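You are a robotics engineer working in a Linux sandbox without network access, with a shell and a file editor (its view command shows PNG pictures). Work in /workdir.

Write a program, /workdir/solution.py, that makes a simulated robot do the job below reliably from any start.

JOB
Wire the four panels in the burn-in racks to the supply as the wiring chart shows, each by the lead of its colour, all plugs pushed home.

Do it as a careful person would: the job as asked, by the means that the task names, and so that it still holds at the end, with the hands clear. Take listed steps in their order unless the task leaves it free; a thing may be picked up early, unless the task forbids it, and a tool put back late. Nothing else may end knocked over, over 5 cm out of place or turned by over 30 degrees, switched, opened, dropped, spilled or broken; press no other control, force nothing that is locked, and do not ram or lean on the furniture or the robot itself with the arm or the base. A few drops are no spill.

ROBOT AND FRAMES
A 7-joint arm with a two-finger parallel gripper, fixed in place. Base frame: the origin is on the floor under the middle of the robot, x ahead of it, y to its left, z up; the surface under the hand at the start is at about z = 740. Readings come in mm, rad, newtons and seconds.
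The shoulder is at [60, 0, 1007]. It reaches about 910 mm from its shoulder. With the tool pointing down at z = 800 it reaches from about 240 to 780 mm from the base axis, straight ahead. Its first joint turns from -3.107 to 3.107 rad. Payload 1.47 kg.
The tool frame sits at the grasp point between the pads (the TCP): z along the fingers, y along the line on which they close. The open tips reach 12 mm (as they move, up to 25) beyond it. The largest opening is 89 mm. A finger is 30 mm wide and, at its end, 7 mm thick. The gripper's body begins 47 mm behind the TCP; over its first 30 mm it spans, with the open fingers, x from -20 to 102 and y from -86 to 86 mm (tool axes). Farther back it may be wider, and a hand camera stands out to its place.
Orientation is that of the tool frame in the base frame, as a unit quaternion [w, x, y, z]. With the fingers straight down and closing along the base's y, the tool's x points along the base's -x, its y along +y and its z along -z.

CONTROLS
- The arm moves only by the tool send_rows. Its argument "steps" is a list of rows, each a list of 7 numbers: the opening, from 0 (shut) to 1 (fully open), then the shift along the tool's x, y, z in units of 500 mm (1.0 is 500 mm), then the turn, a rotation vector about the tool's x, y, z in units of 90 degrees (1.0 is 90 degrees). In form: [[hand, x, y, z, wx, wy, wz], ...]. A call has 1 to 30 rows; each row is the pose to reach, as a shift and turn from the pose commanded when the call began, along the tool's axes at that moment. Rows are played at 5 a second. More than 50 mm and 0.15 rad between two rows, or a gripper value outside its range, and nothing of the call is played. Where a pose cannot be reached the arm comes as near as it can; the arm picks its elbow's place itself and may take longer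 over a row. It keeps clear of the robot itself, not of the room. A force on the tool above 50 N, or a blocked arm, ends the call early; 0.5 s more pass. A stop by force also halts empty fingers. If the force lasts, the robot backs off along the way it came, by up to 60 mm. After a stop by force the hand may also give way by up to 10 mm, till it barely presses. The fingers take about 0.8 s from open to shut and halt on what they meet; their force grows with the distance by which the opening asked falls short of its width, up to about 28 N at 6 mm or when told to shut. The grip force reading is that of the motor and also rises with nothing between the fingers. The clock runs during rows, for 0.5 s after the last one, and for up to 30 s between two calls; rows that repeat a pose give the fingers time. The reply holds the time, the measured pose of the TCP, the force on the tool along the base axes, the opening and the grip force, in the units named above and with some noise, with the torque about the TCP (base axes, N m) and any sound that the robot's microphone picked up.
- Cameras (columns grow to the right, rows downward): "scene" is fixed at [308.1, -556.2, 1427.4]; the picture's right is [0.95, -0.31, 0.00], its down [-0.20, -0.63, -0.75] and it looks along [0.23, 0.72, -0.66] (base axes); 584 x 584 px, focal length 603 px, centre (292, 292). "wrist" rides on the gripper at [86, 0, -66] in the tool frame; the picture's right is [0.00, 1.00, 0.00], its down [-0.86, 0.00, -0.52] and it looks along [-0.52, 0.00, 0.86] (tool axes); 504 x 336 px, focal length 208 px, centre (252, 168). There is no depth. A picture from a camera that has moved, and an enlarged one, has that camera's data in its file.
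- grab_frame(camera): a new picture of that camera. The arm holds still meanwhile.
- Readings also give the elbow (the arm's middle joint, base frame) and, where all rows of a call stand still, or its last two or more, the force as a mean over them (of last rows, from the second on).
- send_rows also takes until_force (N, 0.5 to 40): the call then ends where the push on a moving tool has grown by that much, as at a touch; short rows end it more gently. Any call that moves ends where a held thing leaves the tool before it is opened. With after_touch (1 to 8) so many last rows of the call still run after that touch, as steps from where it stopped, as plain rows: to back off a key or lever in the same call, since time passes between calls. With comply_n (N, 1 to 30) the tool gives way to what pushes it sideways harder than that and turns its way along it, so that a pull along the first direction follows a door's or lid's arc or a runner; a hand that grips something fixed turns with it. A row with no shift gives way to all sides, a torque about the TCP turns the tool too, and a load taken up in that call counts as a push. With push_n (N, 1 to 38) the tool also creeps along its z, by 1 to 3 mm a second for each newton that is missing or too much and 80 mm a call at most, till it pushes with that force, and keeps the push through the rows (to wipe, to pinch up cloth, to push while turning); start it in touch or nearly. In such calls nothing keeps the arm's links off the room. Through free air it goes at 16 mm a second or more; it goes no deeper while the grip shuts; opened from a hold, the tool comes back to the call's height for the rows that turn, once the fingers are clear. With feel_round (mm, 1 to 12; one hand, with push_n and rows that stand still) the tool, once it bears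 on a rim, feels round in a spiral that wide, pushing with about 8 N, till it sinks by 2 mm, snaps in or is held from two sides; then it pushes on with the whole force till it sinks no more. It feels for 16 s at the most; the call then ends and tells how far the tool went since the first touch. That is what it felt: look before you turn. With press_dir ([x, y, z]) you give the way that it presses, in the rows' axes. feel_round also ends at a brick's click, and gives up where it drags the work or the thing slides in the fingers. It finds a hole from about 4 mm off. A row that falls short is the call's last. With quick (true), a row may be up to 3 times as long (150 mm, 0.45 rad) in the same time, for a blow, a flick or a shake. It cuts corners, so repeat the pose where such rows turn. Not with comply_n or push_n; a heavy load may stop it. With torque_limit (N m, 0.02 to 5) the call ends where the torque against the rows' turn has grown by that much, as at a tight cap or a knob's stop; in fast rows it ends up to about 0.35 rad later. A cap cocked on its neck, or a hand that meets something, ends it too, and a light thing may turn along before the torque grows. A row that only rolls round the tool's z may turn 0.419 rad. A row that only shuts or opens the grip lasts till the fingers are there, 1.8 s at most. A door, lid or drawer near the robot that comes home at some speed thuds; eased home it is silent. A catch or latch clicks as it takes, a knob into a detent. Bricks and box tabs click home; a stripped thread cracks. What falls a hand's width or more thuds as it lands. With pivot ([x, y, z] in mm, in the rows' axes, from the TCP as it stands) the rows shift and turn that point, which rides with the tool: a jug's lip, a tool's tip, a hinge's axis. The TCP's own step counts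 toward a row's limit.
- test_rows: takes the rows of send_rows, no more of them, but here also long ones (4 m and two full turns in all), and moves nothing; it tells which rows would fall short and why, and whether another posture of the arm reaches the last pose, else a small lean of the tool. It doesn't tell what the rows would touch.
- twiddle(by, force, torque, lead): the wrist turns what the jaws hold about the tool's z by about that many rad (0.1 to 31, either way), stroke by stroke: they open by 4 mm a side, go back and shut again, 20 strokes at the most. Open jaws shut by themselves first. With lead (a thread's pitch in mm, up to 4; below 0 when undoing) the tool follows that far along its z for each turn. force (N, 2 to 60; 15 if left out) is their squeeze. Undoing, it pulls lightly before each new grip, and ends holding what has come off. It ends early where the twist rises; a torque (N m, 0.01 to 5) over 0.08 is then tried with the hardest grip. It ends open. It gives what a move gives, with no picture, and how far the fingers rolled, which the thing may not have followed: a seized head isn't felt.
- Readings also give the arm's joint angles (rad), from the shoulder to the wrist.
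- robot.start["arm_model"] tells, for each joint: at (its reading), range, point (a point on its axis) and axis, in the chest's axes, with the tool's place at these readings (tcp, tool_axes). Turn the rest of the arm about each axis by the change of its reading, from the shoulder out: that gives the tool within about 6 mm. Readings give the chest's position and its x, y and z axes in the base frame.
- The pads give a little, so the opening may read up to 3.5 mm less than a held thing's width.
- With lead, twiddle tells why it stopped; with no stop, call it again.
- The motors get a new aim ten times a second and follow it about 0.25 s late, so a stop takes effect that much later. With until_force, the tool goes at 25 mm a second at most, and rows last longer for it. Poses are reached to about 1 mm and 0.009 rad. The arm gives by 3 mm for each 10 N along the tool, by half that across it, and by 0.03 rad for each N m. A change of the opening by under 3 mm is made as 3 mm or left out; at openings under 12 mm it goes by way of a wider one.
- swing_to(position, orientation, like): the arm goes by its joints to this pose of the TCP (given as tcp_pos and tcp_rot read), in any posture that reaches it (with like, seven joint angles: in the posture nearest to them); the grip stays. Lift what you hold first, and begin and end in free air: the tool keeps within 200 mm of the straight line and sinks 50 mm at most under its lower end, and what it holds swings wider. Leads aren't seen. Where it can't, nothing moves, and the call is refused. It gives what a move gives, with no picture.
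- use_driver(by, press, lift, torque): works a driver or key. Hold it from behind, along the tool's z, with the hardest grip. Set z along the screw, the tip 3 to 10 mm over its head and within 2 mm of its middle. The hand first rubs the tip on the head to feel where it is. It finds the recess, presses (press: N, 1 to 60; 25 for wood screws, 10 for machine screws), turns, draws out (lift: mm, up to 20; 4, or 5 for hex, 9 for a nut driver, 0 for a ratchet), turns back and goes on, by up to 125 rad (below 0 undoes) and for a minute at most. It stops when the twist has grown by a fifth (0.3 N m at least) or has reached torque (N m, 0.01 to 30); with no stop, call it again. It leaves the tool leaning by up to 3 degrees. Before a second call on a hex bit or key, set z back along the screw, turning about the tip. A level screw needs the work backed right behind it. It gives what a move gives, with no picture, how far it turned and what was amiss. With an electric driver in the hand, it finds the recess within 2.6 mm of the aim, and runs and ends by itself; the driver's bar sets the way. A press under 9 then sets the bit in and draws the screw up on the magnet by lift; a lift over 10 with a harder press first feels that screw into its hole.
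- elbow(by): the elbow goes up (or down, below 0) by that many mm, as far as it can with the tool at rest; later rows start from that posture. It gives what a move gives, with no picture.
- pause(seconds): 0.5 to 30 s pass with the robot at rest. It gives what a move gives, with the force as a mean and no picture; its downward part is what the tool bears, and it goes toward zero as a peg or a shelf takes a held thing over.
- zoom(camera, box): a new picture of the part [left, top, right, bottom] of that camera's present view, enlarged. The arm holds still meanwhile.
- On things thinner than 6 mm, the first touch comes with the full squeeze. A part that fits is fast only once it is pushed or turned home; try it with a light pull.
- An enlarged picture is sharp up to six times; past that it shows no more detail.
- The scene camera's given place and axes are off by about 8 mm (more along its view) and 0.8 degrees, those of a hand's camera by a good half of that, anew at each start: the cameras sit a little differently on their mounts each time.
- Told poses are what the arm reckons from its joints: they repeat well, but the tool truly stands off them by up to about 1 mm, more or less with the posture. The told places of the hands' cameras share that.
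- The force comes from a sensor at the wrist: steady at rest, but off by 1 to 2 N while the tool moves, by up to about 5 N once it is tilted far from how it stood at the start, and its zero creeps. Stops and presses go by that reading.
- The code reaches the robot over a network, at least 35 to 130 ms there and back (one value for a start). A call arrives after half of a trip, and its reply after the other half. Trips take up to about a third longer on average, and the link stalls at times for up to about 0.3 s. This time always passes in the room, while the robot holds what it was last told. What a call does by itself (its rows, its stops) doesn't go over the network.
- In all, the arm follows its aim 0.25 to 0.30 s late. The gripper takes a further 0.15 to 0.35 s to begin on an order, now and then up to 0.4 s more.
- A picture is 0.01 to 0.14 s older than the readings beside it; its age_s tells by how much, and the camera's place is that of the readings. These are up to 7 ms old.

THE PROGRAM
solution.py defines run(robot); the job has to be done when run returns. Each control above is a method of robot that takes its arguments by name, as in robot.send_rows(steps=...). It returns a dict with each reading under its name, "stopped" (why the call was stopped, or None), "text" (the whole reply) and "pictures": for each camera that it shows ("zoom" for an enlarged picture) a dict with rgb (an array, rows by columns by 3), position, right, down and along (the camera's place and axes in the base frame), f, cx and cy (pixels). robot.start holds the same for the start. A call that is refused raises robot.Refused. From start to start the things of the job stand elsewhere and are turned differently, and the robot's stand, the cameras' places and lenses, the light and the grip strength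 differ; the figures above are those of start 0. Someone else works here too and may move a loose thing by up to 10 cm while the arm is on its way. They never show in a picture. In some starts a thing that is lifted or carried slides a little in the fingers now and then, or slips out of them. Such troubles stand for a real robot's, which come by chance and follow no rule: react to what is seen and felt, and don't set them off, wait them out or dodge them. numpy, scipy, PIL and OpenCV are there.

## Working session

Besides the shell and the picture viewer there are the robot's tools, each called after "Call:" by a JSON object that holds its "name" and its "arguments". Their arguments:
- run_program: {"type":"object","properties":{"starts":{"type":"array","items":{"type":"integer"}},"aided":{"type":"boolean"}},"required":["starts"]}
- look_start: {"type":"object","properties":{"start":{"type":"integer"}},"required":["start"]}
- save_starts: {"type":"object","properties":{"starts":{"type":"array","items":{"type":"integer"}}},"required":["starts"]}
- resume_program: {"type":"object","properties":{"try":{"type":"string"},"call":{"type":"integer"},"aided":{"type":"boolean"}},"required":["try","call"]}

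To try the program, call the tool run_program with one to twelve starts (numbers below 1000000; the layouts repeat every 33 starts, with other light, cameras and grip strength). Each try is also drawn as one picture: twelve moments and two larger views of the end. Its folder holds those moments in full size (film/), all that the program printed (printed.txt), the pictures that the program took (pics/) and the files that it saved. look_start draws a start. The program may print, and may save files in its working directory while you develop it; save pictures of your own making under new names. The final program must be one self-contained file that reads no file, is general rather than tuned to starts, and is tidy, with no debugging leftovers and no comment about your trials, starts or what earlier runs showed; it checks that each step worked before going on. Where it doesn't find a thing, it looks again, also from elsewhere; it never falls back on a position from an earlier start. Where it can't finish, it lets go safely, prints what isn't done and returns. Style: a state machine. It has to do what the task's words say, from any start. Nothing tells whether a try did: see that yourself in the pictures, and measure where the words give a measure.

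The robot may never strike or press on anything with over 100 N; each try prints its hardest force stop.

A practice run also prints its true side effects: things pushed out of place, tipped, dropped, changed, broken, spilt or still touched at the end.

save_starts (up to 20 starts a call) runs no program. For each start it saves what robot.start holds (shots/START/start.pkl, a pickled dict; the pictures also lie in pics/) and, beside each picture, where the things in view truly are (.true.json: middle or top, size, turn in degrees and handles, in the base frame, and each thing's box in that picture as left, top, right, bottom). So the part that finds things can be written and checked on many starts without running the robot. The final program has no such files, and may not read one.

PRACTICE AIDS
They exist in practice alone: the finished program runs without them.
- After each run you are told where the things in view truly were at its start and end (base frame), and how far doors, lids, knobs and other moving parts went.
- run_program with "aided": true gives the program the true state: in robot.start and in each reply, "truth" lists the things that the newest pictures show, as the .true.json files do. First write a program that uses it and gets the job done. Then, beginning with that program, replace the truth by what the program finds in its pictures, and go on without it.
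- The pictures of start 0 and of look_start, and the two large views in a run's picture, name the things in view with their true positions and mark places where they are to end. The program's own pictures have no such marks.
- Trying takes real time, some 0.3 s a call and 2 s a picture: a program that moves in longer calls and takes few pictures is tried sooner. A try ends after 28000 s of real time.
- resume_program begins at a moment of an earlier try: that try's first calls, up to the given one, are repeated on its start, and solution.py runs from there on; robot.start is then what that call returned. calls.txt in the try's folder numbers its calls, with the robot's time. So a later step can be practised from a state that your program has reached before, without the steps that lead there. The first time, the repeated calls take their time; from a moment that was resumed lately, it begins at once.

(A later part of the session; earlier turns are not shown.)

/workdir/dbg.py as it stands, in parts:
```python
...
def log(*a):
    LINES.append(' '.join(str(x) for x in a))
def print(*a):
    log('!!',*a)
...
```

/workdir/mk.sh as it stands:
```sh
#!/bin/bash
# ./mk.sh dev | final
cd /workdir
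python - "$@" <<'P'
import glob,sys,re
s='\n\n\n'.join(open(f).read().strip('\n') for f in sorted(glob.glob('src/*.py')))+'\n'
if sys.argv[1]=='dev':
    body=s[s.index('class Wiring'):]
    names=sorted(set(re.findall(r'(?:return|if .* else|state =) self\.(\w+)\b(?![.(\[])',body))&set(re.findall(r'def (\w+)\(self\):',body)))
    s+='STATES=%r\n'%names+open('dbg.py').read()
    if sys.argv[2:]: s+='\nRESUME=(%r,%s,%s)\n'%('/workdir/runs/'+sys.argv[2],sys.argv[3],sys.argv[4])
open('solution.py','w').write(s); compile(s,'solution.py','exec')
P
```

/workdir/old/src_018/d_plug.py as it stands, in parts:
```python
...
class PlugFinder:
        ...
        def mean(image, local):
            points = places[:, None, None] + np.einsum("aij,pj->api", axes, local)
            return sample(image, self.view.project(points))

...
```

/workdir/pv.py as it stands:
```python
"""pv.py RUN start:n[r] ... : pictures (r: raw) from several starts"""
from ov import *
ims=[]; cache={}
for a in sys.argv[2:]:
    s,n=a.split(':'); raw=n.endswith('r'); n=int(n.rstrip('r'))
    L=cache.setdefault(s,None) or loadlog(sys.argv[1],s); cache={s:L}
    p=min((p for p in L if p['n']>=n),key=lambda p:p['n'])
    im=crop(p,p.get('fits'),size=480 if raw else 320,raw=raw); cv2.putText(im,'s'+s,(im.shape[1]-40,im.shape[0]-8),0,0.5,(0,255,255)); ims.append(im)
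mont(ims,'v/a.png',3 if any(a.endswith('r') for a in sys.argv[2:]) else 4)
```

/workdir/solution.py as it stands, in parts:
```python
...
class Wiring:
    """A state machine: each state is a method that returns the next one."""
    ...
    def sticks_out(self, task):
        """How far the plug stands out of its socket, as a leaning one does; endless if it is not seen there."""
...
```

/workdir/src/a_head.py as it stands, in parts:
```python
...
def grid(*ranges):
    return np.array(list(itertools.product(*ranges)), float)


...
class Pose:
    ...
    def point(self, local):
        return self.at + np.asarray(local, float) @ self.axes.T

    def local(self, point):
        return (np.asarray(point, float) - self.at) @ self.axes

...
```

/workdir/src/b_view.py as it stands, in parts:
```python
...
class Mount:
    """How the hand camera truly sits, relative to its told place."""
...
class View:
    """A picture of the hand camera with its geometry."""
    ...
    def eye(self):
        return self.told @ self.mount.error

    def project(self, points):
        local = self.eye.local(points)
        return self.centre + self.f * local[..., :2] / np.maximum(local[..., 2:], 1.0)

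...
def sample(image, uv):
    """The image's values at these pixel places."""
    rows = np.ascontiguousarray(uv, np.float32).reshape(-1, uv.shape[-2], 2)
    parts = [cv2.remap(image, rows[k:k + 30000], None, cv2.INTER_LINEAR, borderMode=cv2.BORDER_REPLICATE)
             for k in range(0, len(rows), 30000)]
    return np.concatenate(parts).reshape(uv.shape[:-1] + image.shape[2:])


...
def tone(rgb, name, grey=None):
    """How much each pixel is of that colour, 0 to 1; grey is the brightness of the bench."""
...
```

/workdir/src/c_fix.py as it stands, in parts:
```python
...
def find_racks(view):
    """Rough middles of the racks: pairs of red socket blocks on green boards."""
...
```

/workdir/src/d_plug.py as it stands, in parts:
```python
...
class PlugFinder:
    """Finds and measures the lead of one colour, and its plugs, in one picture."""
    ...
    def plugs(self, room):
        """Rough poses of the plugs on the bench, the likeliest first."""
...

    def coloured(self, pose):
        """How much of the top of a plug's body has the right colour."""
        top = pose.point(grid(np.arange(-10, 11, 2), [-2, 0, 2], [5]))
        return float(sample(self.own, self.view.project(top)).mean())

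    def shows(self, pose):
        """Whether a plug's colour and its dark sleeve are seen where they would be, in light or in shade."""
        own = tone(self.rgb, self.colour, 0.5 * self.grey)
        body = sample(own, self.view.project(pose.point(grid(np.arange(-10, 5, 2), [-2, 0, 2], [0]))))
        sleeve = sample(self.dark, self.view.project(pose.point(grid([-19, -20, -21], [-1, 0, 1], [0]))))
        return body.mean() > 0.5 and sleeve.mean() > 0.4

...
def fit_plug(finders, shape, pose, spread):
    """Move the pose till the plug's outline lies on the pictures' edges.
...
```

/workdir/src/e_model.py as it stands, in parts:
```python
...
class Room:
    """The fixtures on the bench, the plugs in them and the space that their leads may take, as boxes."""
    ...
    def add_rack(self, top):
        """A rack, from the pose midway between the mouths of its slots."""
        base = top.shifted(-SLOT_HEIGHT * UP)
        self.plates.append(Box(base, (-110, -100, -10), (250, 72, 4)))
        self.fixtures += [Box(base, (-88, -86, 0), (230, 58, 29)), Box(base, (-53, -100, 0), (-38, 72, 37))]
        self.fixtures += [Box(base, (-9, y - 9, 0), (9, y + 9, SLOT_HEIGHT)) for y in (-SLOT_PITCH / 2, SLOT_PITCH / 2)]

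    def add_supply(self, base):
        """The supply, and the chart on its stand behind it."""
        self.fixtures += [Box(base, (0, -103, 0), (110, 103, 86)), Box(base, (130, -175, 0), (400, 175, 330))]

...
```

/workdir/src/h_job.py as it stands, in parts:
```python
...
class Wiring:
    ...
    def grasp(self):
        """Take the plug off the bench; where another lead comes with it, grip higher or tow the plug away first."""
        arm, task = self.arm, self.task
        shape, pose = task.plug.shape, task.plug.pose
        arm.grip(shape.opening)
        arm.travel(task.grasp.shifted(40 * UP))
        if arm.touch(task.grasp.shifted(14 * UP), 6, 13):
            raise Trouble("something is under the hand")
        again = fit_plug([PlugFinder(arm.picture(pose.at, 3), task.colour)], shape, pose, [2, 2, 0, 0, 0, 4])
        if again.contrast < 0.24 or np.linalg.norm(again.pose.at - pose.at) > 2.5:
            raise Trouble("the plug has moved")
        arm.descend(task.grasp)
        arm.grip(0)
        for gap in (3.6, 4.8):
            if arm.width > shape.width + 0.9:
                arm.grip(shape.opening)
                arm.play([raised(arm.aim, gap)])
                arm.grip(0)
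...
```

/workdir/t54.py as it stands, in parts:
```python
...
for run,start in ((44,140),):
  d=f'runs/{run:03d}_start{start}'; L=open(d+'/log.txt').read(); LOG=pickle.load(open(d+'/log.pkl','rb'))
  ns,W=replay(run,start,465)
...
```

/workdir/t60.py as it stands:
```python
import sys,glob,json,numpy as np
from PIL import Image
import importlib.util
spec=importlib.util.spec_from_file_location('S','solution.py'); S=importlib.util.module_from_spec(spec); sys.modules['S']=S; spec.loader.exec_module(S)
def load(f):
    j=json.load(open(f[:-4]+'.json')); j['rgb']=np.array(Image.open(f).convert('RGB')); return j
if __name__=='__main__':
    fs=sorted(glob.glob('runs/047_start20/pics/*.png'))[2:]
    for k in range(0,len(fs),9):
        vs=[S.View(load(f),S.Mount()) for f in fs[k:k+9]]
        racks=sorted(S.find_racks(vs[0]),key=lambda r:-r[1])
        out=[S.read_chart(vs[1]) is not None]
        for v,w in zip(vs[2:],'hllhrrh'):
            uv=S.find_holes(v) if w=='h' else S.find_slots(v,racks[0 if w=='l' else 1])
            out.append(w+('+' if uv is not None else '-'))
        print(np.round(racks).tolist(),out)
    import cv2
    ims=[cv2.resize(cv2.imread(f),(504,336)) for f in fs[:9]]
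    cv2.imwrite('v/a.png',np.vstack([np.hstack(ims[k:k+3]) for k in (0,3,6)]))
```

View /workdir/v/a.png

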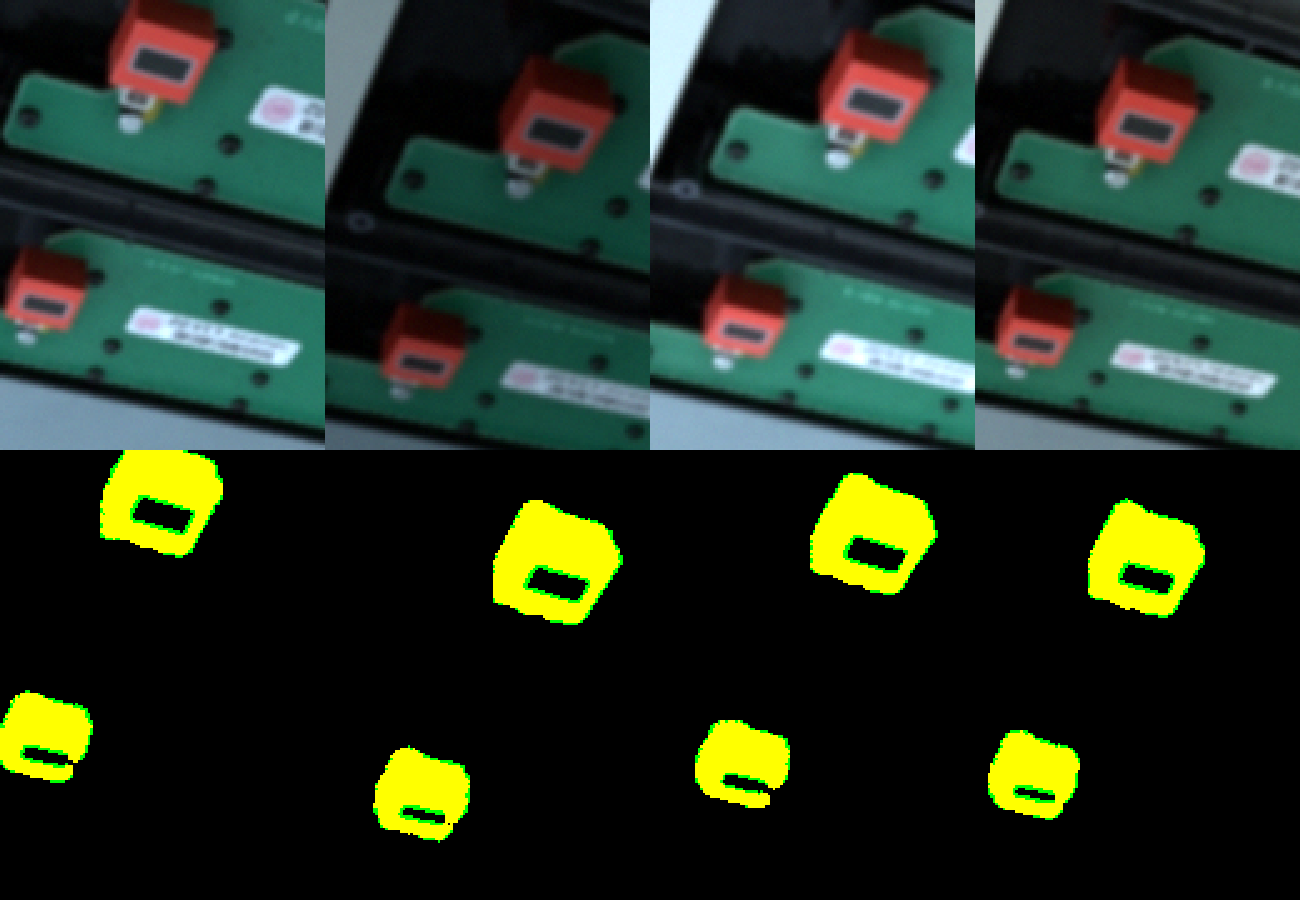

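```bash
cd /workdir && cat > t65.py <<'P'
from t60 import *
import pickle,cv2,collections,sys
def pert(p,c,rng):
    blur,r,b,gain,noise=c
    x=p['rgb'].astype(np.float32)
    if blur: x=cv2.GaussianBlur(x,(0,0),blur)
    x=x*gain*np.array([r,1,b],np.float32)+noise*rng.normal(size=x.shape).astype(np.float32)
    return dict(p,rgb=np.clip(x,0,255).round().astype(np.uint8))
CONDS={'none':(0,1,1,1,0),'warm':(0.8,1.06,0.93,0.85,1),'cool':(0.8,0.93,1.06,1.15,1)}
rng=np.random.default_rng(0); R=collections.defaultdict(list)
for d in sorted(glob.glob('runs/%s_start*'%sys.argv[1])):
    L=pickle.load(open(d+'/log.pkl','rb')); s=int(d.split('start')[1])
    m=S.Mount(); m.error=S.Pose(*L[-1]['mount'])
    W=L[0]; racks=sorted(S.find_racks(S.View(L[0],m)),key=lambda r:-r[1])
    room=S.Room()
    for r in racks: room.add_rack(S.Pose(r+5*S.UP,np.eye(3)))
    sp=(racks[0]+racks[1])/2+[-31,-9,10]; sp[2]=740; room.add_supply(S.Pose(sp,np.eye(3)))
    for i,p in enumerate(L):
        if not p.get('fits') or p['tag'] not in('locate','grasp','carry','inspect'): continue
        f=max(p['fits'],key=lambda f:f[6]); pose=S.Pose(f[4],f[5])
        shape={('round',12):S.ROUND,('flat',15):S.FLAT,('flat',12):S.FLAT_ON_EDGE}[f[0],f[1]]
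        if p['tag']=='inspect':
            shape=S.replace(shape,tip=shape.body)
            colour=max(S.COLOURS,key=lambda c:S.PlugFinder(S.View(p,m),c).coloured(pose)+0.3*(c=='white'))
        else: colour=p['task'].split()[0]
        tag=p['tag'] if p['tag']!='grasp' else ('held' if p['held'] else 'again')
        for c in CONDS:
            fd=S.PlugFinder(S.View(pert(p,CONDS[c],rng),m),colour)
            r=S.fit_plug([fd],shape,pose,[0.7,0.5,0.3,0,0,1])
            ok=True
            if tag=='inspect': ok=fd.shows(r.pose)
            if tag=='locate':
                fa=S.PlugFinder(S.View(pert(L[i-1],CONDS[c],rng),m),colour)
                ok=any(np.linalg.norm(q.at-pose.at)<8 for q in fa.plugs(room))
            R[tag,c].append((r.contrast,r.coloured,ok,s,p['n'],colour))
    del L
for k,v in sorted(R.items()):
    a=np.array([x[:3] for x in v],float)
    print(k,len(v),'contrast',np.percentile(a[:,0],[0,2,10,50]).round(2),'coloured',np.percentile(a[:,1],[0,2,10]).round(2),'not ok',[(x[3],x[4],x[5],round(x[0],2)) for x in v if not x[2]][:8],int((a[:,2]==0).sum()))
P
(python t65.py 046 > o1.txt 2>&1 & python t65.py 044 > o2.txt 2>&1; wait); cat o1.txt o2.txt
```

```text
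('again', 'cool') 79 contrast [0.33 0.36 0.4  0.45] coloured [0.07 0.22 0.51] not ok [] 0
('again', 'none') 79 contrast [0.36 0.37 0.42 0.48] coloured [0.08 0.37 0.56] not ok [] 0
('again', 'warm') 79 contrast [0.33 0.36 0.4  0.46] coloured [0.15 0.18 0.55] not ok [] 0
('carry', 'cool') 64 contrast [0.28 0.32 0.36 0.44] coloured [0. 0. 0.] not ok [] 0
('carry', 'none') 64 contrast [0.32 0.33 0.38 0.45] coloured [0. 0. 0.] not ok [] 0
('carry', 'warm') 64 contrast [0.28 0.31 0.37 0.43] coloured [0. 0. 0.] not ok [] 0
('held', 'cool') 65 contrast [0.28 0.3  0.38 0.44] coloured [0.01 0.08 0.15] not ok [] 0
('held', 'none') 65 contrast [0.25 0.33 0.38 0.44] coloured [0.04 0.12 0.24] not ok [] 0
('held', 'warm') 65 contrast [0.26 0.29 0.37 0.43] coloured [0.09 0.14 0.26] not ok [] 0
('inspect', 'cool') 71 contrast [0.31 0.33 0.35 0.43] coloured [0.15 0.84 0.99] not ok [(146, 459, 'white', 0.42), (146, 468, 'red', 0.32), (147, 398, 'yellow', 0.42), (147, 409, 'red', 0.36), (148, 499, 'yellow', 0.41), (148, 510, 'red', 0.35), (149, 437, 'white', 0.52), (149, 440, 'blue', 0.35)] 21
('inspect', 'none') 71 contrast [0.33 0.34 0.37 0.48] coloured [0.3  0.89 1.  ] not ok [(146, 459, 'white', 0.44), (146, 468, 'red', 0.34), (147, 398, 'yellow', 0.48), (147, 409, 'red', 0.41), (148, 499, 'yellow', 0.45), (148, 510, 'red', 0.38), (149, 437, 'white', 0.56), (149, 440, 'blue', 0.37)] 21
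('inspect', 'warm') 71 contrast [0.31 0.33 0.35 0.44] coloured [0.46 0.68 0.98] not ok [(146, 459, 'white', 0.43), (146, 468, 'red', 0.33), (147, 398, 'yellow', 0.43), (147, 409, 'red', 0.37), (148, 499, 'yellow', 0.42), (148, 510, 'red', 0.35), (149, 437, 'white', 0.52), (149, 440, 'blue', 0.35)] 24
('locate', 'cool') 87 contrast [0.02 0.27 0.38 0.47] coloured [0.   0.74 1.  ] not ok [(178, 318, 'blue', 0.02)] 1
('locate', 'none') 87 contrast [0.02 0.29 0.41 0.51] coloured [0.   0.79 1.  ] not ok [(178, 318, 'blue', 0.02)] 1
('locate', 'warm') 87 contrast [0.02 0.28 0.38 0.47] coloured [0.   0.72 0.98] not ok [(148, 172, 'blue', 0.38), (178, 318, 'blue', 0.02)] 2
('again', 'cool') 115 contrast [0.32 0.35 0.39 0.45] coloured [0.   0.   0.27] not ok [] 0
('again', 'none') 115 contrast [0.34 0.38 0.41 0.47] coloured [0.05 0.23 0.43] not ok [] 0
('again', 'warm') 115 contrast [0.33 0.36 0.4  0.46] coloured [0.06 0.13 0.4 ] not ok [] 0
('carry', 'cool') 97 contrast [0.34 0.37 0.39 0.45] coloured [0. 0. 0.] not ok [] 0
('carry', 'none') 97 contrast [0.34 0.37 0.39 0.46] coloured [0. 0. 0.] not ok [] 0
('carry', 'warm') 97 contrast [0.35 0.36 0.39 0.45] coloured [0. 0. 0.] not ok [] 0
('held', 'cool') 97 contrast [0.32 0.34 0.38 0.43] coloured [0.   0.   0.17] not ok [] 0
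('held', 'none') 97 contrast [0.35 0.37 0.4  0.45] coloured [0.   0.   0.22] not ok [] 0
('held', 'warm') 97 contrast [0.32 0.34 0.39 0.44] coloured [0.   0.01 0.25] not ok [] 0
('inspect', 'cool') 126 contrast [0.31 0.31 0.34 0.44] coloured [0.   0.06 0.93] not ok [(102, 461, 'yellow', 0.41), (102, 469, 'blue', 0.32), (102, 483, 'red', 0.33), (107, 530, 'yellow', 0.45), (107, 541, 'red', 0.37), (133, 452, 'yellow', 0.39), (135, 598, 'yellow', 0.42), (135, 600, 'white', 0.51)] 28
('inspect', 'none') 126 contrast [0.32 0.34 0.38 0.49] coloured [0.09 0.54 0.96] not ok [(102, 461, 'yellow', 0.45), (102, 469, 'blue', 0.35), (102, 483, 'red', 0.36), (107, 530, 'yellow', 0.5), (107, 541, 'red', 0.42), (132, 390, 'red', 0.39), (133, 452, 'yellow', 0.5), (133, 457, 'blue', 0.38)] 31
('inspect', 'warm') 126 contrast [0.31 0.32 0.35 0.45] coloured [0.08 0.42 0.94] not ok [(102, 461, 'yellow', 0.41), (102, 469, 'blue', 0.32), (102, 483, 'red', 0.34), (107, 530, 'yellow', 0.46), (107, 541, 'red', 0.38), (132, 390, 'red', 0.36), (133, 452, 'yellow', 0.45), (133, 457, 'blue', 0.36)] 31
('locate', 'cool') 133 contrast [0.2  0.28 0.36 0.45] coloured [0.   0.16 0.55] not ok [(132, 114, 'white', 0.47), (133, 153, 'white', 0.49), (133, 260, 'white', 0.43), (133, 361, 'white', 0.2), (136, 322, 'red', 0.26)] 5
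('locate', 'none') 133 contrast [0.25 0.29 0.41 0.49] coloured [0.24 0.44 0.8 ] not ok [] 0
('locate', 'warm') 133 contrast [0.26 0.28 0.38 0.46] coloured [0.24 0.42 0.61] not ok [(135, 93, 'blue', 0.42), (135, 206, 'white', 0.39), (136, 322, 'red', 0.27), (143, 81, 'blue', 0.31), (143, 278, 'blue', 0.43)] 5
```

```bash
cd /workdir && cat > t66.py <<'P'
from t60 import *
import pickle,cv2,collections,sys
out=[];cnt=collections.Counter();ims=[]
for d in sorted(glob.glob('runs/04[346]_start*')):
    L=pickle.load(open(d+'/log.pkl','rb')); s=int(d.split('start')[1])
    m=S.Mount(); m.error=S.Pose(*L[-1]['mount'])
    seq=[]
    for p in L:
        if p['tag']!='inspect' or not p.get('fits'): continue
        f=max(p['fits'],key=lambda f:f[6]); pose=S.Pose(f[4],f[5]); seat=p['fits'][0][2]
        k=int(np.argmin(np.abs(np.array([485,403,-125,-207] if f[0]=='flat' else [202,154,106,58])-(seat[1]-round((L[-1]['truth']['round red plug']['centre'][1]-58)/50)*50))))
        colour=(['yellow','white','red','blue'] if f[0]=='flat' else ['white','blue','yellow','red'])[k]
        fd=S.PlugFinder(S.View(p,m),colour)
        own=S.tone(fd.rgb,colour,0.5*fd.grey)
        body=S.sample(own,fd.view.project(pose.point(S.grid(np.arange(-10,5,2),[-2,0,2],[0])))).mean()
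        sl=S.sample(fd.dark,fd.view.project(pose.point(S.grid([-19,-20,-21],[-1,0,1],[0])))).mean()
        key=(f[0],colour)
        if not seq or seq[-1][0]!=key: seq.append((key,[]))
        seq[-1][1].append((p['n'],round(f[6],2),round(float(body),2),round(float(sl),2)))
    for key,v in seq:
        cnt[key,len(v)]+=1
        if len(v)>1 or v[0][3]<0.4 or v[0][2]<0.5: out.append((key,d[5:],v))
    del L
for o in sorted(out): print(*o)
print(sorted(cnt.items()))
P
python t66.py | cut -c1-200
```

```text
('flat', 'blue') 043_start104 [(424, 0.42, 0.75, 0.08)]
('flat', 'blue') 044_start102 [(469, 0.35, 0.87, 0.0), (476, 0.45, 0.88, 0.51)]
('flat', 'blue') 044_start133 [(457, 0.38, 1.0, 0.19), (462, 0.42, 0.9, 0.63)]
('flat', 'blue') 044_start140 [(979, 0.39, 1.0, 0.0)]
('flat', 'blue') 044_start140 [(1032, 0.39, 1.0, 0.0), (1037, 0.43, 0.88, 0.56)]
('flat', 'blue') 046_start149 [(440, 0.37, 1.0, 0.0), (445, 0.41, 0.88, 0.33)]
('flat', 'blue') 046_start150 [(417, 0.33, 0.87, 0.24), (422, 0.38, 0.88, 0.6)]
('flat', 'blue') 046_start173 [(508, 0.4, 0.8, 0.0)]
('flat', 'blue') 046_start178 [(546, 0.38, 1.0, 0.0), (551, 0.43, 0.9, 0.56)]
('flat', 'red') 043_start102 [(1058, 0.38, 1.0, 0.0), (1066, 0.4, 0.86, 0.08)]
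('flat', 'red') 043_start104 [(426, 0.43, 0.67, 0.04)]
('flat', 'red') 043_start3 [(766, 0.33, 0.86, 0.29), (774, 0.46, 0.89, 0.69)]
('flat', 'red') 043_start41 [(838, 0.39, 0.86, 0.3)]
('flat', 'red') 043_start41 [(878, 0.39, 0.86, 0.31)]
('flat', 'red') 044_start102 [(483, 0.36, 1.0, 0.0), (491, 0.41, 0.91, 0.47)]
('flat', 'red') 044_start107 [(541, 0.42, 0.86, 0.27)]
('flat', 'red') 044_start132 [(390, 0.39, 0.83, 0.33)]
('flat', 'red') 044_start135 [(608, 0.33, 0.88, 0.0), (616, 0.42, 0.94, 0.46)]
('flat', 'red') 044_start136 [(415, 0.39, 1.0, 0.0), (423, 0.46, 0.91, 0.58)]
('flat', 'red') 044_start139 [(395, 0.38, 0.83, 0.35), (403, 0.44, 0.92, 0.6)]
('flat', 'red') 044_start140 [(985, 0.38, 0.84, 0.2), (993, 0.34, 0.93, 0.64)]
('flat', 'red') 044_start140 [(1043, 0.38, 0.81, 0.11), (1051, 0.35, 0.96, 0.67)]
('flat', 'red') 044_start144 [(406, 0.37, 0.87, 0.37), (414, 0.33, 0.92, 0.0), (421, 0.42, 0.94, 0.49)]
('flat', 'red') 044_start144 [(468, 0.37, 0.84, 0.11), (476, 0.32, 0.88, 0.0), (483, 0.43, 0.94, 0.49)]
('flat', 'red') 044_start145 [(586, 0.36, 0.79, 0.06), (594, 0.42, 0.91, 0.62)]
('flat', 'red') 046_start146 [(468, 0.34, 1.0, 0.23), (476, 0.4, 0.96, 0.62)]
('flat', 'red') 046_start147 [(409, 0.41, 0.84, 0.35)]
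('flat', 'red') 046_start148 [(510, 0.37, 0.86, 0.22), (518, 0.44, 0.9, 0.44)]
('flat', 'red') 046_start150 [(428, 0.37, 1.0, 0.0), (436, 0.43, 0.94, 0.44)]
('flat', 'red') 046_start173 [(514, 0.37, 0.72, 0.02), (521, 0.46, 0.87, 0.31)]
('flat', 'red') 046_start178 [(557, 0.4, 0.84, 0.24)]
('flat', 'white') 044_start135 [(600, 0.55, 0.88, 0.36)]
('flat', 'white') 044_start139 [(386, 0.53, 0.88, 0.34)]
('flat', 'white') 044_start144 [(397, 0.41, 0.62, 0.0)]
('flat', 'white') 044_start145 [(577, 0.52, 1.0, 0.0)]
('flat', 'white') 046_start146 [(459, 0.45, 0.88, 0.32)]
('flat', 'white') 046_start149 [(437, 0.56, 0.88, 0.37)]
('flat', 'white') 046_start151 [(436, 0.57, 1.0, 0.0)]
('flat', 'white') 046_start173 [(505, 0.54, 0.88, 0.33)]
('flat', 'yellow') 043_start102 [(1048, 0.45, 0.98, 0.0)]
('flat', 'yellow') 043_start104 [(419, 0.45, 0.83, 0.13)]
('flat', 'yellow') 043_start3 [(558, 0.46, 1.0, 0.08)]
('flat', 'yellow') 043_start3 [(756, 0.47, 1.0, 0.0)]
('flat', 'yellow') 044_start102 [(461, 0.45, 0.99, 0.0)]
('flat', 'yellow') 044_start107 [(530, 0.5, 0.97, 0.0)]
('flat', 'yellow') 044_start133 [(452, 0.5, 1.0, 0.0)]
('flat', 'yellow') 044_start135 [(598, 0.45, 1.0, 0.0)]
('flat', 'yellow') 044_start139 [(384, 0.44, 0.9, 0.32)]
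('flat', 'yellow') 044_start140 [(974, 0.43, 0.95, 0.23)]
('flat', 'yellow') 044_start140 [(1027, 0.43, 0.95, 0.18)]
('flat', 'yellow') 044_start143 [(396, 0.45, 1.0, 0.0)]
('flat', 'yellow') 044_start145 [(575, 0.44, 1.0, 0.0)]
('flat', 'yellow') 046_start147 [(398, 0.48, 1.0, 0.26)]
('flat', 'yellow') 046_start148 [(499, 0.45, 1.0, 0.0)]
('flat', 'yellow') 046_start150 [(412, 0.42, 0.98, 0.25)]
('flat', 'yellow') 046_start173 [(503, 0.46, 0.93, 0.14)]
('flat', 'yellow') 046_start178 [(541, 0.45, 1.0, 0.0)]
[((('flat', 'blue'), 1), 21), ((('flat', 'blue'), 2), 6), ((('flat', 'red'), 1), 12), ((('flat', 'red'), 2), 13), ((('flat', 'red'), 3), 2), ((('flat', 'white'), 1), 27), ((('flat', 'yellow'), 1), 28)
```

```bash
cd /workdir && python pv.py 044 144:406 144:414 144:421 102:469 102:483 135:608 133:452 145:577 140:985 140:993 145:586 133:457
```

```text
(no output)
```

View /workdir/v/a.png

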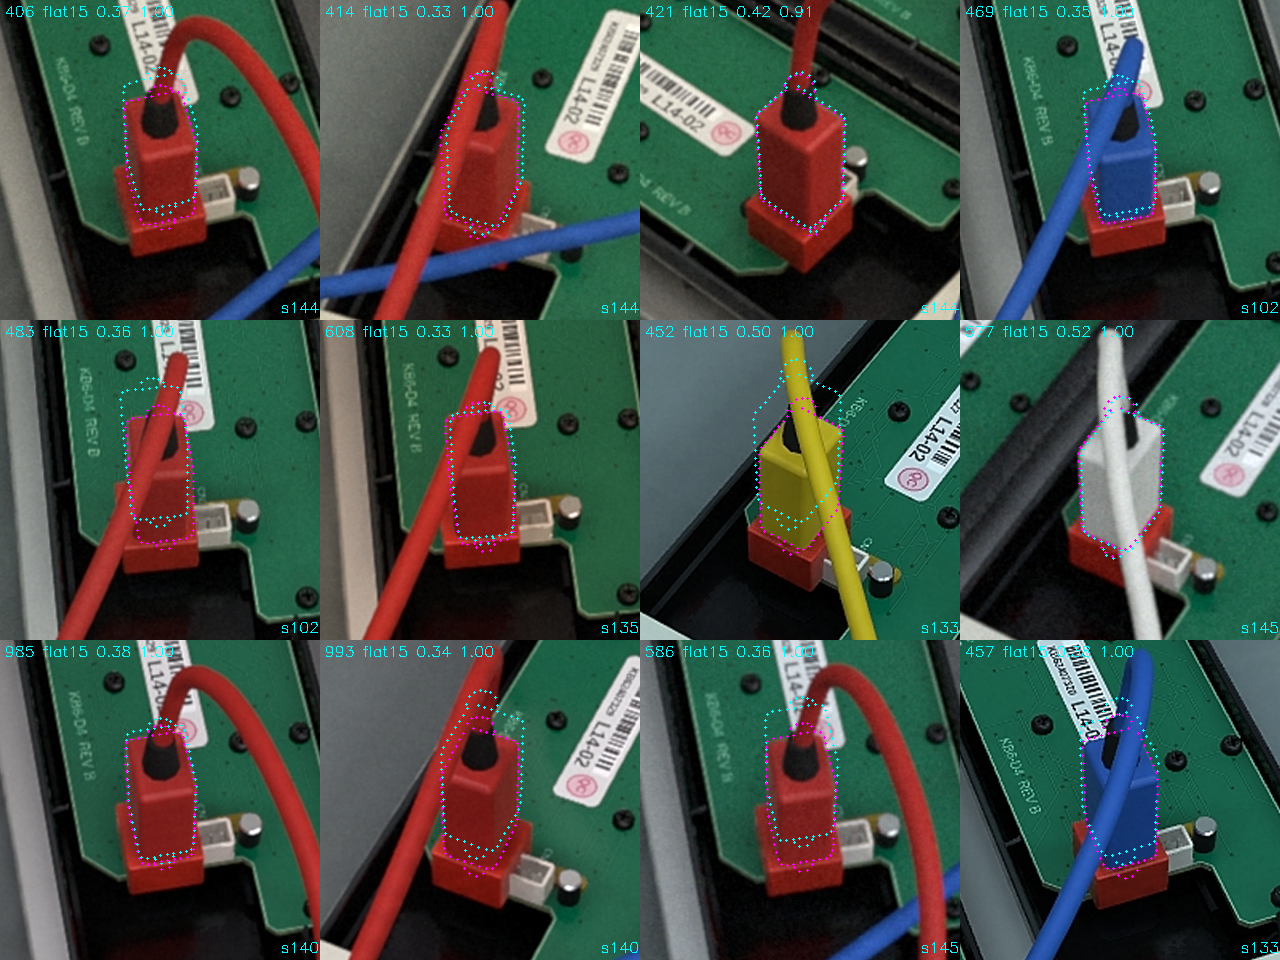

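```bash
cd /workdir && cat hook_half.py | head -20; ./mk.sh dev && cat >> solution.py <<'P'

def _choose(s):
    s.robot.tag='inspect'
    for t in s.tasks:
        s.task=t
        log('empty',t.name,s.sticks_out(t))
    return None
Wiring.choose=_choose
P
```

```text
_ins=Wiring.insert
HALVED=set()
def insert(s):
    if s.task.name in HALVED: return _ins(s)
    HALVED.add(s.task.name)
    seat=s.task.plan.seat; home=s.tool_for(seat); way=seat.axes[:,0]
    s.arm.press(home,way,4)
    if s.arm.heard('snap'): return s.release
    s.arm.grip(s.task.plan.shape.opening); s.held=None; s.task.at_socket=True; s.task.seen=None; s.task.last_place=s.task.socket.at*[1,1,0]+TABLE*UP
    raise Trouble('TEST let go half way')
insert.__name__='insert'; Wiring.insert=insert
```

Call:
{"name": "run_program", "arguments": {"starts": [20,165,168,179], "aided": true}}

```text
start 20: the program ran to its end; ended at 223 s after 150 calls; force stops 0; side effects: none; picture: runs/048_start20/film.png
truly, at the start (base frame, mm): red test lead middle [435.0, 20.0, 742.0]; flat red plug middle [413.0, -240.0, 746.0], turned -108.0 degrees; round red plug middle [456.0, 281.0, 746.0], turned -2.0 degrees; yellow test lead middle [477.0, 219.0, 743.0]; flat yellow plug middle [477.0, 478.0, 746.0], turned -104.0 degrees; round yellow plug middle [489.0, -40.0, 746.0], turned 14.0 degrees; blue test lead middle [553.0, -56.0, 742.0]; flat blue plug middle [536.0, -316.0, 746.0], turned -109.0 degrees; round blue plug middle [570.0, 206.0, 746.0], turned -2.0 degrees; white test lead middle [510.0, 108.0, 743.0]; flat white plug middle [457.0, 362.0, 746.0], turned -70.0 degrees; round white plug middle [565.0, -148.0, 747.0], turned -20.0 degrees
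truly, at the end (base frame, mm): red test lead middle [435.0, 20.0, 742.0]; flat red plug middle [413.0, -240.0, 746.0], turned -108.0 degrees; round red plug middle [456.0, 281.0, 746.0], turned -2.0 degrees; yellow test lead middle [477.0, 219.0, 743.0]; flat yellow plug middle [477.0, 478.0, 746.0], turned -104.0 degrees; round yellow plug middle [489.0, -40.0, 746.0], turned 14.0 degrees; blue test lead middle [553.0, -56.0, 742.0]; flat blue plug middle [536.0, -316.0, 746.0], turned -109.0 degrees; white test lead middle [510.0, 108.0, 743.0]; round white plug middle [565.0, -148.0, 747.0], turned -20.0 degrees; wiring chart middle [894.0, 80.0, 908.0], turned -90.0 degrees
done 0 fails [0, 0, 0, 0, 0, 0, 0, 0] calls 150 clock 223.0 cpu 9

start 165: the program ran to its end; ended at 219 s after 149 calls; force stops 0; side effects: none; picture: runs/048_start165/film.png
truly, at the start (base frame, mm): red test lead middle [572.0, 33.0, 742.0]; flat red plug middle [533.0, -225.0, 746.0], turned -122.0 degrees; round red plug middle [609.0, 292.0, 746.0], turned -7.0 degrees; yellow test lead middle [483.0, 270.0, 742.0]; flat yellow plug middle [524.0, 527.0, 746.0], turned -150.0 degrees; round yellow plug middle [442.0, 11.0, 746.0], turned -7.0 degrees; blue test lead middle [481.0, 99.0, 742.0]; flat blue plug middle [430.0, -157.0, 746.0], turned -135.0 degrees; round blue plug middle [532.0, 356.0, 746.0], turned -10.0 degrees; white test lead middle [595.0, 208.0, 743.0]; flat white plug middle [567.0, 464.0, 746.0], turned 15.0 degrees; round white plug middle [677.0, -38.0, 746.0], turned -160.0 degrees
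truly, at the end (base frame, mm): red test lead middle [572.0, 33.0, 742.0]; flat red plug middle [533.0, -225.0, 746.0], turned -122.0 degrees; round red plug middle [609.0, 292.0, 746.0], turned -7.0 degrees; yellow test lead middle [483.0, 270.0, 742.0]; flat yellow plug middle [524.0, 527.0, 746.0], turned -150.0 degrees; round yellow plug middle [442.0, 11.0, 746.0], turned -7.0 degrees; blue test lead middle [481.0, 99.0, 742.0]; flat blue plug middle [430.0, -157.0, 746.0], turned -135.0 degrees; round blue plug middle [532.0, 356.0, 746.0], turned -10.0 degrees; white test lead middle [595.0, 208.0, 743.0]; flat white plug middle [567.0, 464.0, 746.0], turned 15.0 degrees; round white plug middle [677.0, -38.0, 746.0], turned -160.0 degrees; wiring chart middle [882.0, 126.0, 908.0], turned -87.0 degrees
done 0 fails [0, 0, 0, 0, 0, 0, 0, 0] calls 149 clock 218.4 cpu 9

start 168: the program ran to its end; ended at 211 s after 148 calls; force stops 0; side effects: none; picture: runs/048_start168/film.png
truly, at the start (base frame, mm): red test lead middle [438.0, 209.0, 742.0]; flat red plug middle [437.0, -52.0, 746.0], turned -94.0 degrees; round red plug middle [439.0, 471.0, 746.0], turned 3.0 degrees; yellow test lead middle [447.0, 118.0, 743.0]; flat yellow plug middle [395.0, 370.0, 746.0], turned -75.0 degrees; round yellow plug middle [466.0, -143.0, 746.0], turned 5.0 degrees; blue test lead middle [550.0, 79.0, 742.0]; flat blue plug middle [522.0, -180.0, 746.0], turned -113.0 degrees; round blue plug middle [578.0, 339.0, 746.0], turned -35.0 degrees; white test lead middle [568.0, 326.0, 742.0]; flat white plug middle [515.0, 581.0, 746.0], turned -95.0 degrees; round white plug middle [622.0, 69.0, 746.0], turned 14.0 degrees
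truly, at the end (base frame, mm): red test lead middle [438.0, 209.0, 742.0]; flat red plug middle [437.0, -52.0, 746.0], turned -94.0 degrees; yellow test lead middle [447.0, 118.0, 743.0]; flat yellow plug middle [395.0, 370.0, 746.0], turned -75.0 degrees; round yellow plug middle [466.0, -143.0, 746.0], turned 5.0 degrees; blue test lead middle [550.0, 79.0, 742.0]; flat blue plug middle [522.0, -180.0, 746.0], turned -113.0 degrees; round white plug middle [622.0, 69.0, 746.0], turned 14.0 degrees; wiring chart middle [892.0, 171.0, 908.0], turned -91.0 degrees
done 0 fails [0, 0, 0, 0, 0, 0, 0, 0] calls 148 clock 210.9 cpu 9

start 179: the program ran to its end; ended at 218 s after 149 calls; force stops 0; side effects: none; picture: runs/048_start179/film.png
truly, at the start (base frame, mm): red test lead middle [549.0, 11.0, 744.0]; flat red plug middle [537.0, -247.0, 746.0], turned -90.0 degrees; round red plug middle [587.0, 265.0, 746.0], turned 168.0 degrees; yellow test lead middle [573.0, 269.0, 743.0]; flat yellow plug middle [533.0, 526.0, 746.0], turned -149.0 degrees; round yellow plug middle [594.0, 13.0, 746.0], turned -14.0 degrees; blue test lead middle [511.0, 56.0, 742.0]; flat blue plug middle [495.0, -204.0, 746.0], turned -128.0 degrees; round blue plug middle [526.0, 318.0, 746.0], turned -2.0 degrees; white test lead middle [537.0, 159.0, 742.0]; flat white plug middle [533.0, 420.0, 746.0], turned -96.0 degrees; round white plug middle [542.0, -103.0, 746.0], turned 4.0 degrees
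truly, at the end (base frame, mm): red test lead middle [549.0, 11.0, 744.0]; flat red plug middle [537.0, -247.0, 746.0], turned -90.0 degrees; yellow test lead middle [573.0, 269.0, 743.0]; round yellow plug middle [594.0, 13.0, 746.0], turned -14.0 degrees; blue test lead middle [511.0, 56.0, 742.0]; flat blue plug middle [495.0, -204.0, 746.0], turned -128.0 degrees; white test lead middle [537.0, 159.0, 742.0]; flat white plug middle [533.0, 420.0, 746.0], turned -96.0 degrees; round white plug middle [542.0, -103.0, 746.0], turned 4.0 degrees; wiring chart middle [884.0, 140.0, 908.0], turned -88.0 degrees
done 0 fails [0, 0, 0, 0, 0, 0, 0, 0] calls 149 clock 218.0 cpu 9
```

```bash
cd /workdir && ./mk.sh final; grep -h -E "empty|!!" runs/048_*/log.txt | awk '{print $NF}' | sort | uniq -c; cat > t67.py <<'P'
from t60 import *
import pickle,cv2,collections,sys
rows=[]
for d in sorted(glob.glob('runs/04[3468]_start*')):
    L=pickle.load(open(d+'/log.pkl','rb')); s=int(d.split('start')[1]); neg='/048' in d
    m=S.Mount(); m.error=S.Pose(*L[-1]['mount'])
    for p in L:
        if p['tag']!='inspect' or not p.get('fits'): continue
        f=max(p['fits'],key=lambda f:f[6]); pose=S.Pose(f[4],f[5]); seat=p['fits'][0][2]
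        if neg: colour=p['task'].split()[0]
        else:
            k=int(np.argmin(np.abs(np.array([485,403,-125,-207] if f[0]=='flat' else [202,154,106,58])-(seat[1]-round((L[-1]['truth']['round red plug']['centre'][1]-58)/50)*50))))
            colour=(['yellow','white','red','blue'] if f[0]=='flat' else ['white','blue','yellow','red'])[k]
        fd=S.PlugFinder(S.View(p,m),colour)
        own=S.tone(fd.rgb,colour,0.5*fd.grey)
        g=lambda im,*r: float(S.sample(im,fd.view.project(pose.point(S.grid(*r)))).mean())
        rows.append(dict(neg=neg,kind=f[0],colour=colour,s=s,n=p['n'],c=f[6],
            body=g(own,np.arange(-10,5,2),[-2,0,2],[0]),
            body2=g(own,np.arange(-9,9,2),[-4,-2,0,2,4],[0]),
            old=g(fd.dark,[-19,-20,-21],[-1,0,1],[0]),
            new=g(fd.dark,np.arange(-19,-13),np.arange(-3,4),[0]),
            top=g(own,[-13],[-6,-5.5,5.5,6] if f[0]=='flat' else [-5,5],[-3,0,3] if f[0]=='flat' else [0,2])))
    del L
pickle.dump(rows,open('insp.pkl','wb'))
np.set_printoptions(precision=2,suppress=True,linewidth=200)
for kind in('round','flat'):
  for colour in S.COLOURS:
    for neg in (False,True):
        r=[x for x in rows if (x['kind'],x['colour'],x['neg'])==(kind,colour,neg)]
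        q=[50,90,100] if neg else [0,5,50]
        print(kind,colour,'EMPTY' if neg else 'in   ',len(r),*[f"{k} {np.percentile([x[k] for x in r],q)}" for k in('c','body','old','new','top')])
P
python t67.py
```

```text
      1 0
      4 2
     31 inf
round red in    28 c [0.49 0.5  0.53] body [0.78 1.   1.  ] old [0.95 0.95 1.  ] new [0.95 0.95 0.99] top [0.87 0.89 0.99]
round red EMPTY 12 c [0.12 0.15 0.15] body [0. 0. 0.] old [0.   0.   0.01] new [0.   0.   0.01] top [0. 0. 0.]
round yellow in    28 c [0.5  0.51 0.58] body [1. 1. 1.] old [0.85 0.87 0.96] new [0.87 0.9  0.97] top [0.53 0.66 1.  ]
round yellow EMPTY 12 c [0.1  0.13 0.13] body [0. 0. 0.] old [0. 0. 0.] new [0. 0. 0.] top [0. 0. 0.]
round blue in    28 c [0.45 0.46 0.48] body [0.62 0.8  1.  ] old [0.88 0.89 0.96] new [0.92 0.93 0.96] top [0.09 0.46 0.99]
round blue EMPTY 12 c [0.1  0.13 0.13] body [0. 0. 0.] old [0. 0. 0.] new [0. 0. 0.] top [0. 0. 0.]
round white in    28 c [0.56 0.58 0.62] body [1. 1. 1.] old [0.92 0.95 1.  ] new [0.96 0.97 0.99] top [1. 1. 1.]
round white EMPTY 12 c [0.11 0.13 0.13] body [1. 1. 1.] old [0. 0. 0.] new [0. 0. 0.] top [1. 1. 1.]
flat red in    44 c [0.32 0.33 0.39] body [0.67 0.79 0.88] old [0.   0.   0.32] new [0.   0.05 0.8 ] top [0.67 0.7  0.98]
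flat red EMPTY 12 c [0.31 0.34 0.36] body [0.02 0.25 0.25] old [0.99 1.   1.  ] new [0.17 0.87 1.  ] top [0. 0. 0.]
flat yellow in    28 c [0.36 0.41 0.45] body [0.83 0.88 0.96] old [0.  0.  0.2] new [0.   0.04 0.46] top [0.91 0.93 1.  ]
flat yellow EMPTY 12 c [0.31 0.37 0.4 ] body [0.   0.   0.01] old [0.62 1.   1.  ] new [0.83 0.94 1.  ] top [0. 0. 0.]
flat blue in    33 c [0.33 0.35 0.4 ] body [0.75 0.82 0.88] old [0.   0.   0.56] new [0.04 0.1  0.88] top [0.69 0.69 0.83]
flat blue EMPTY 12 c [0.32 0.36 0.37] body [0. 0. 0.] old [0.03 1.   1.  ] new [0.01 0.57 0.75] top [0. 0. 0.]
flat white in    27 c [0.4  0.42 0.56] body [0.62 0.85 0.88] old [0.   0.   0.58] new [0.06 0.2  0.92] top [0.39 0.67 0.76]
flat white EMPTY 12 c [0.28 0.32 0.34] body [0.01 0.11 1.  ] old [0.87 1.   1.  ] new [0.87 1.   1.  ] top [0.03 0.33 1.  ]
```

```bash
cd /workdir && grep -E "empty" runs/048_*/log.txt | grep -v inf; python - <<'P'
import pickle
R=pickle.load(open('insp.pkl','rb'))
for x in R:
    if x['kind']=='flat' and ((x['neg'] and (x['body']>0.1 or x['c']>0.385)) or (not x['neg'] and (x['body']<0.76 or (x['colour']=='white' and x['c']<0.45)))): print({k:(round(v,2) if isinstance(v,float) else v) for k,v in x.items()})
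P
```

```text
runs/048_start179/log.txt:empty yellow lead to panel A 0
{'neg': False, 'kind': 'flat', 'colour': 'blue', 's': 104, 'n': 424, 'c': 0.42, 'body': 0.75, 'body2': 0.86, 'old': 0.08, 'new': 0.71, 'top': 0.9}
{'neg': False, 'kind': 'flat', 'colour': 'red', 's': 104, 'n': 426, 'c': 0.43, 'body': 0.67, 'body2': 0.78, 'old': 0.04, 'new': 0.45, 'top': 0.67}
{'neg': False, 'kind': 'flat', 'colour': 'white', 's': 144, 'n': 397, 'c': 0.41, 'body': 0.62, 'body2': 0.7, 'old': 0.0, 'new': 0.32, 'top': 0.39}
{'neg': False, 'kind': 'flat', 'colour': 'white', 's': 144, 'n': 459, 'c': 0.4, 'body': 0.83, 'body2': 0.78, 'old': 0.4, 'new': 0.87, 'top': 0.72}
{'neg': False, 'kind': 'flat', 'colour': 'white', 's': 146, 'n': 459, 'c': 0.45, 'body': 0.88, 'body2': 0.93, 'old': 0.32, 'new': 0.86, 'top': 0.81}
{'neg': False, 'kind': 'flat', 'colour': 'red', 's': 173, 'n': 514, 'c': 0.37, 'body': 0.72, 'body2': 0.79, 'old': 0.02, 'new': 0.64, 'top': 0.93}
{'neg': True, 'kind': 'flat', 'colour': 'red', 's': 165, 'n': 141, 'c': 0.3, 'body': 0.25, 'body2': 0.33, 'old': 1.0, 'new': 0.88, 'top': 0.0}
{'neg': True, 'kind': 'flat', 'colour': 'red', 's': 168, 'n': 140, 'c': 0.33, 'body': 0.25, 'body2': 0.38, 'old': 1.0, 'new': 1.0, 'top': 0.0}
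{'neg': True, 'kind': 'flat', 'colour': 'yellow', 's': 179, 'n': 92, 'c': 0.4, 'body': 0.0, 'body2': 0.0, 'old': 0.59, 'new': 0.13, 'top': 0.0}
{'neg': True, 'kind': 'flat', 'colour': 'white', 's': 179, 'n': 109, 'c': 0.34, 'body': 0.12, 'body2': 0.0, 'old': 0.0, 'new': 0.0, 'top': 0.32}
{'neg': True, 'kind': 'flat', 'colour': 'red', 's': 179, 'n': 141, 'c': 0.34, 'body': 0.24, 'body2': 0.33, 'old': 1.0, 'new': 0.85, 'top': 0.0}
{'neg': True, 'kind': 'flat', 'colour': 'white', 's': 20, 'n': 110, 'c': 0.3, 'body': 1.0, 'body2': 1.0, 'old': 0.0, 'new': 0.0, 'top': 1.0}
{'neg': True, 'kind': 'flat', 'colour': 'red', 's': 20, 'n': 136, 'c': 0.27, 'body': 0.14, 'body2': 0.13, 'old': 0.0, 'new': 0.0, 'top': 0.0}
{'neg': True, 'kind': 'flat', 'colour': 'red', 's': 20, 'n': 142, 'c': 0.31, 'body': 0.12, 'body2': 0.11, 'old': 0.0, 'new': 0.0, 'top': 0.0}
```

```bash
cd /workdir && cat > t68.py <<'P'
from t60 import *
import pickle,cv2,collections,sys
R={(x['s'],x['n']):x for x in pickle.load(open('insp.pkl','rb')) if not x['neg']}
rows=[]
for d in sorted(glob.glob('runs/04[346]_start*')):
    L=pickle.load(open(d+'/log.pkl','rb')); s=int(d.split('start')[1])
    for p in L:
        if p['tag']!='inspect' or not p.get('fits'): continue
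        f=max(p['fits'],key=lambda f:f[6]); pose=S.Pose(f[4],f[5]); seat=S.Pose(*p['fits'][0][2:4]); x=R[s,p['n']]
        t=p['truth'].get('%s %s plug'%(x['kind'],x['colour']))
        rows.append((x['kind'],x['colour'],d[5:8],s,p['n'],x['c'],x['old'],-seat.local(pose.at)[0],np.degrees(np.arccos(min(1,pose.axes[:,0]@seat.axes[:,0]))),t and t['centre']))
    del L
np.set_printoptions(precision=2,suppress=True,linewidth=200)
for kind in('round','flat'):
  for colour in S.COLOURS:
    for acc in(True,False):
        r=np.array([x[7:9] for x in rows if x[:2]==(kind,colour) and (x[5]>0.39 or x[6]>0.4)==acc])
        if len(r): print(kind,colour,'used' if acc else 'skipped',len(r),'out',np.percentile(r[:,0],[0,10,50,90,100]),'lean',np.percentile(r[:,1],[50,90,100]))
for x in rows:
    if x[7]>(2.2 if x[0]=='flat' else 1.1) or x[8]>4.5: print([round(float(v),2) if isinstance(v,float) else v for v in x])
P
python t68.py; grep -h "inspect" runs/04[46]_*/log.txt | grep '!!'
```

```text
round red used 28 out [-1.26 -0.74 -0.19  0.96  1.52] lean [1.16 1.65 1.89]
round yellow used 28 out [-0.98 -0.37 -0.17  0.3   0.94] lean [1.19 2.24 2.98]
round blue used 28 out [-0.78 -0.49 -0.22  0.48  1.05] lean [1.26 1.73 2.01]
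round white used 28 out [-0.73 -0.42  0.07  0.74  3.26] lean [1.72 2.53 3.72]
flat red used 27 out [-3.41 -2.07 -0.43  0.68  1.38] lean [0.93 3.2  5.8 ]
flat red skipped 17 out [-5.18 -1.87 -0.87  0.25  1.05] lean [1.62 3.21 4.03]
flat yellow used 28 out [-2.87 -1.37 -0.02  1.03  1.55] lean [1.72 2.9  4.43]
flat blue used 27 out [-2.84 -1.85 -0.61  0.76  1.82] lean [1.54 2.45 2.9 ]
flat blue skipped 6 out [-4.08 -3.09 -0.59  0.19  0.49] lean [1.28 2.29 2.88]
flat white used 27 out [-2.95 -1.51 -0.08  2.04  4.96] lean [1.26 2.53 2.87]
['flat', 'white', '043', 102, 1050, 0.58, 0.68, 2.2, 1.92, [686.0, 453.0, 790.0]]
['flat', 'red', '043', 102, 1066, 0.4, 0.08, -2.96, 5.8, [683.0, -75.0, 790.0]]
['flat', 'red', '043', 104, 426, 0.43, 0.04, -0.69, 4.73, [732.0, -124.0, 790.0]]
['round', 'red', '043', 41, 824, 0.52, 0.97, 1.52, 0.45, [641.0, 58.0, 780.0]]
['round', 'white', '044', 102, 454, 0.63, 0.99, 1.4, 1.17, [642.0, 252.0, 780.0]]
['flat', 'white', '044', 102, 463, 0.58, 0.73, 2.8, 2.87, [686.0, 453.0, 790.0]]
['round', 'red', '044', 107, 526, 0.56, 1.0, 1.15, 1.67, [642.0, 58.0, 780.0]]
['round', 'white', '044', 140, 969, 0.6, 1.0, 3.26, 2.14, [639.0, 202.0, 780.0]]
['flat', 'white', '044', 144, 397, 0.41, 0.0, 4.96, 2.54, [685.0, 353.0, 789.0]]
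!! inspect: the white lead to channel 1 is not home
!! inspect: the white lead to panel B is not home
```

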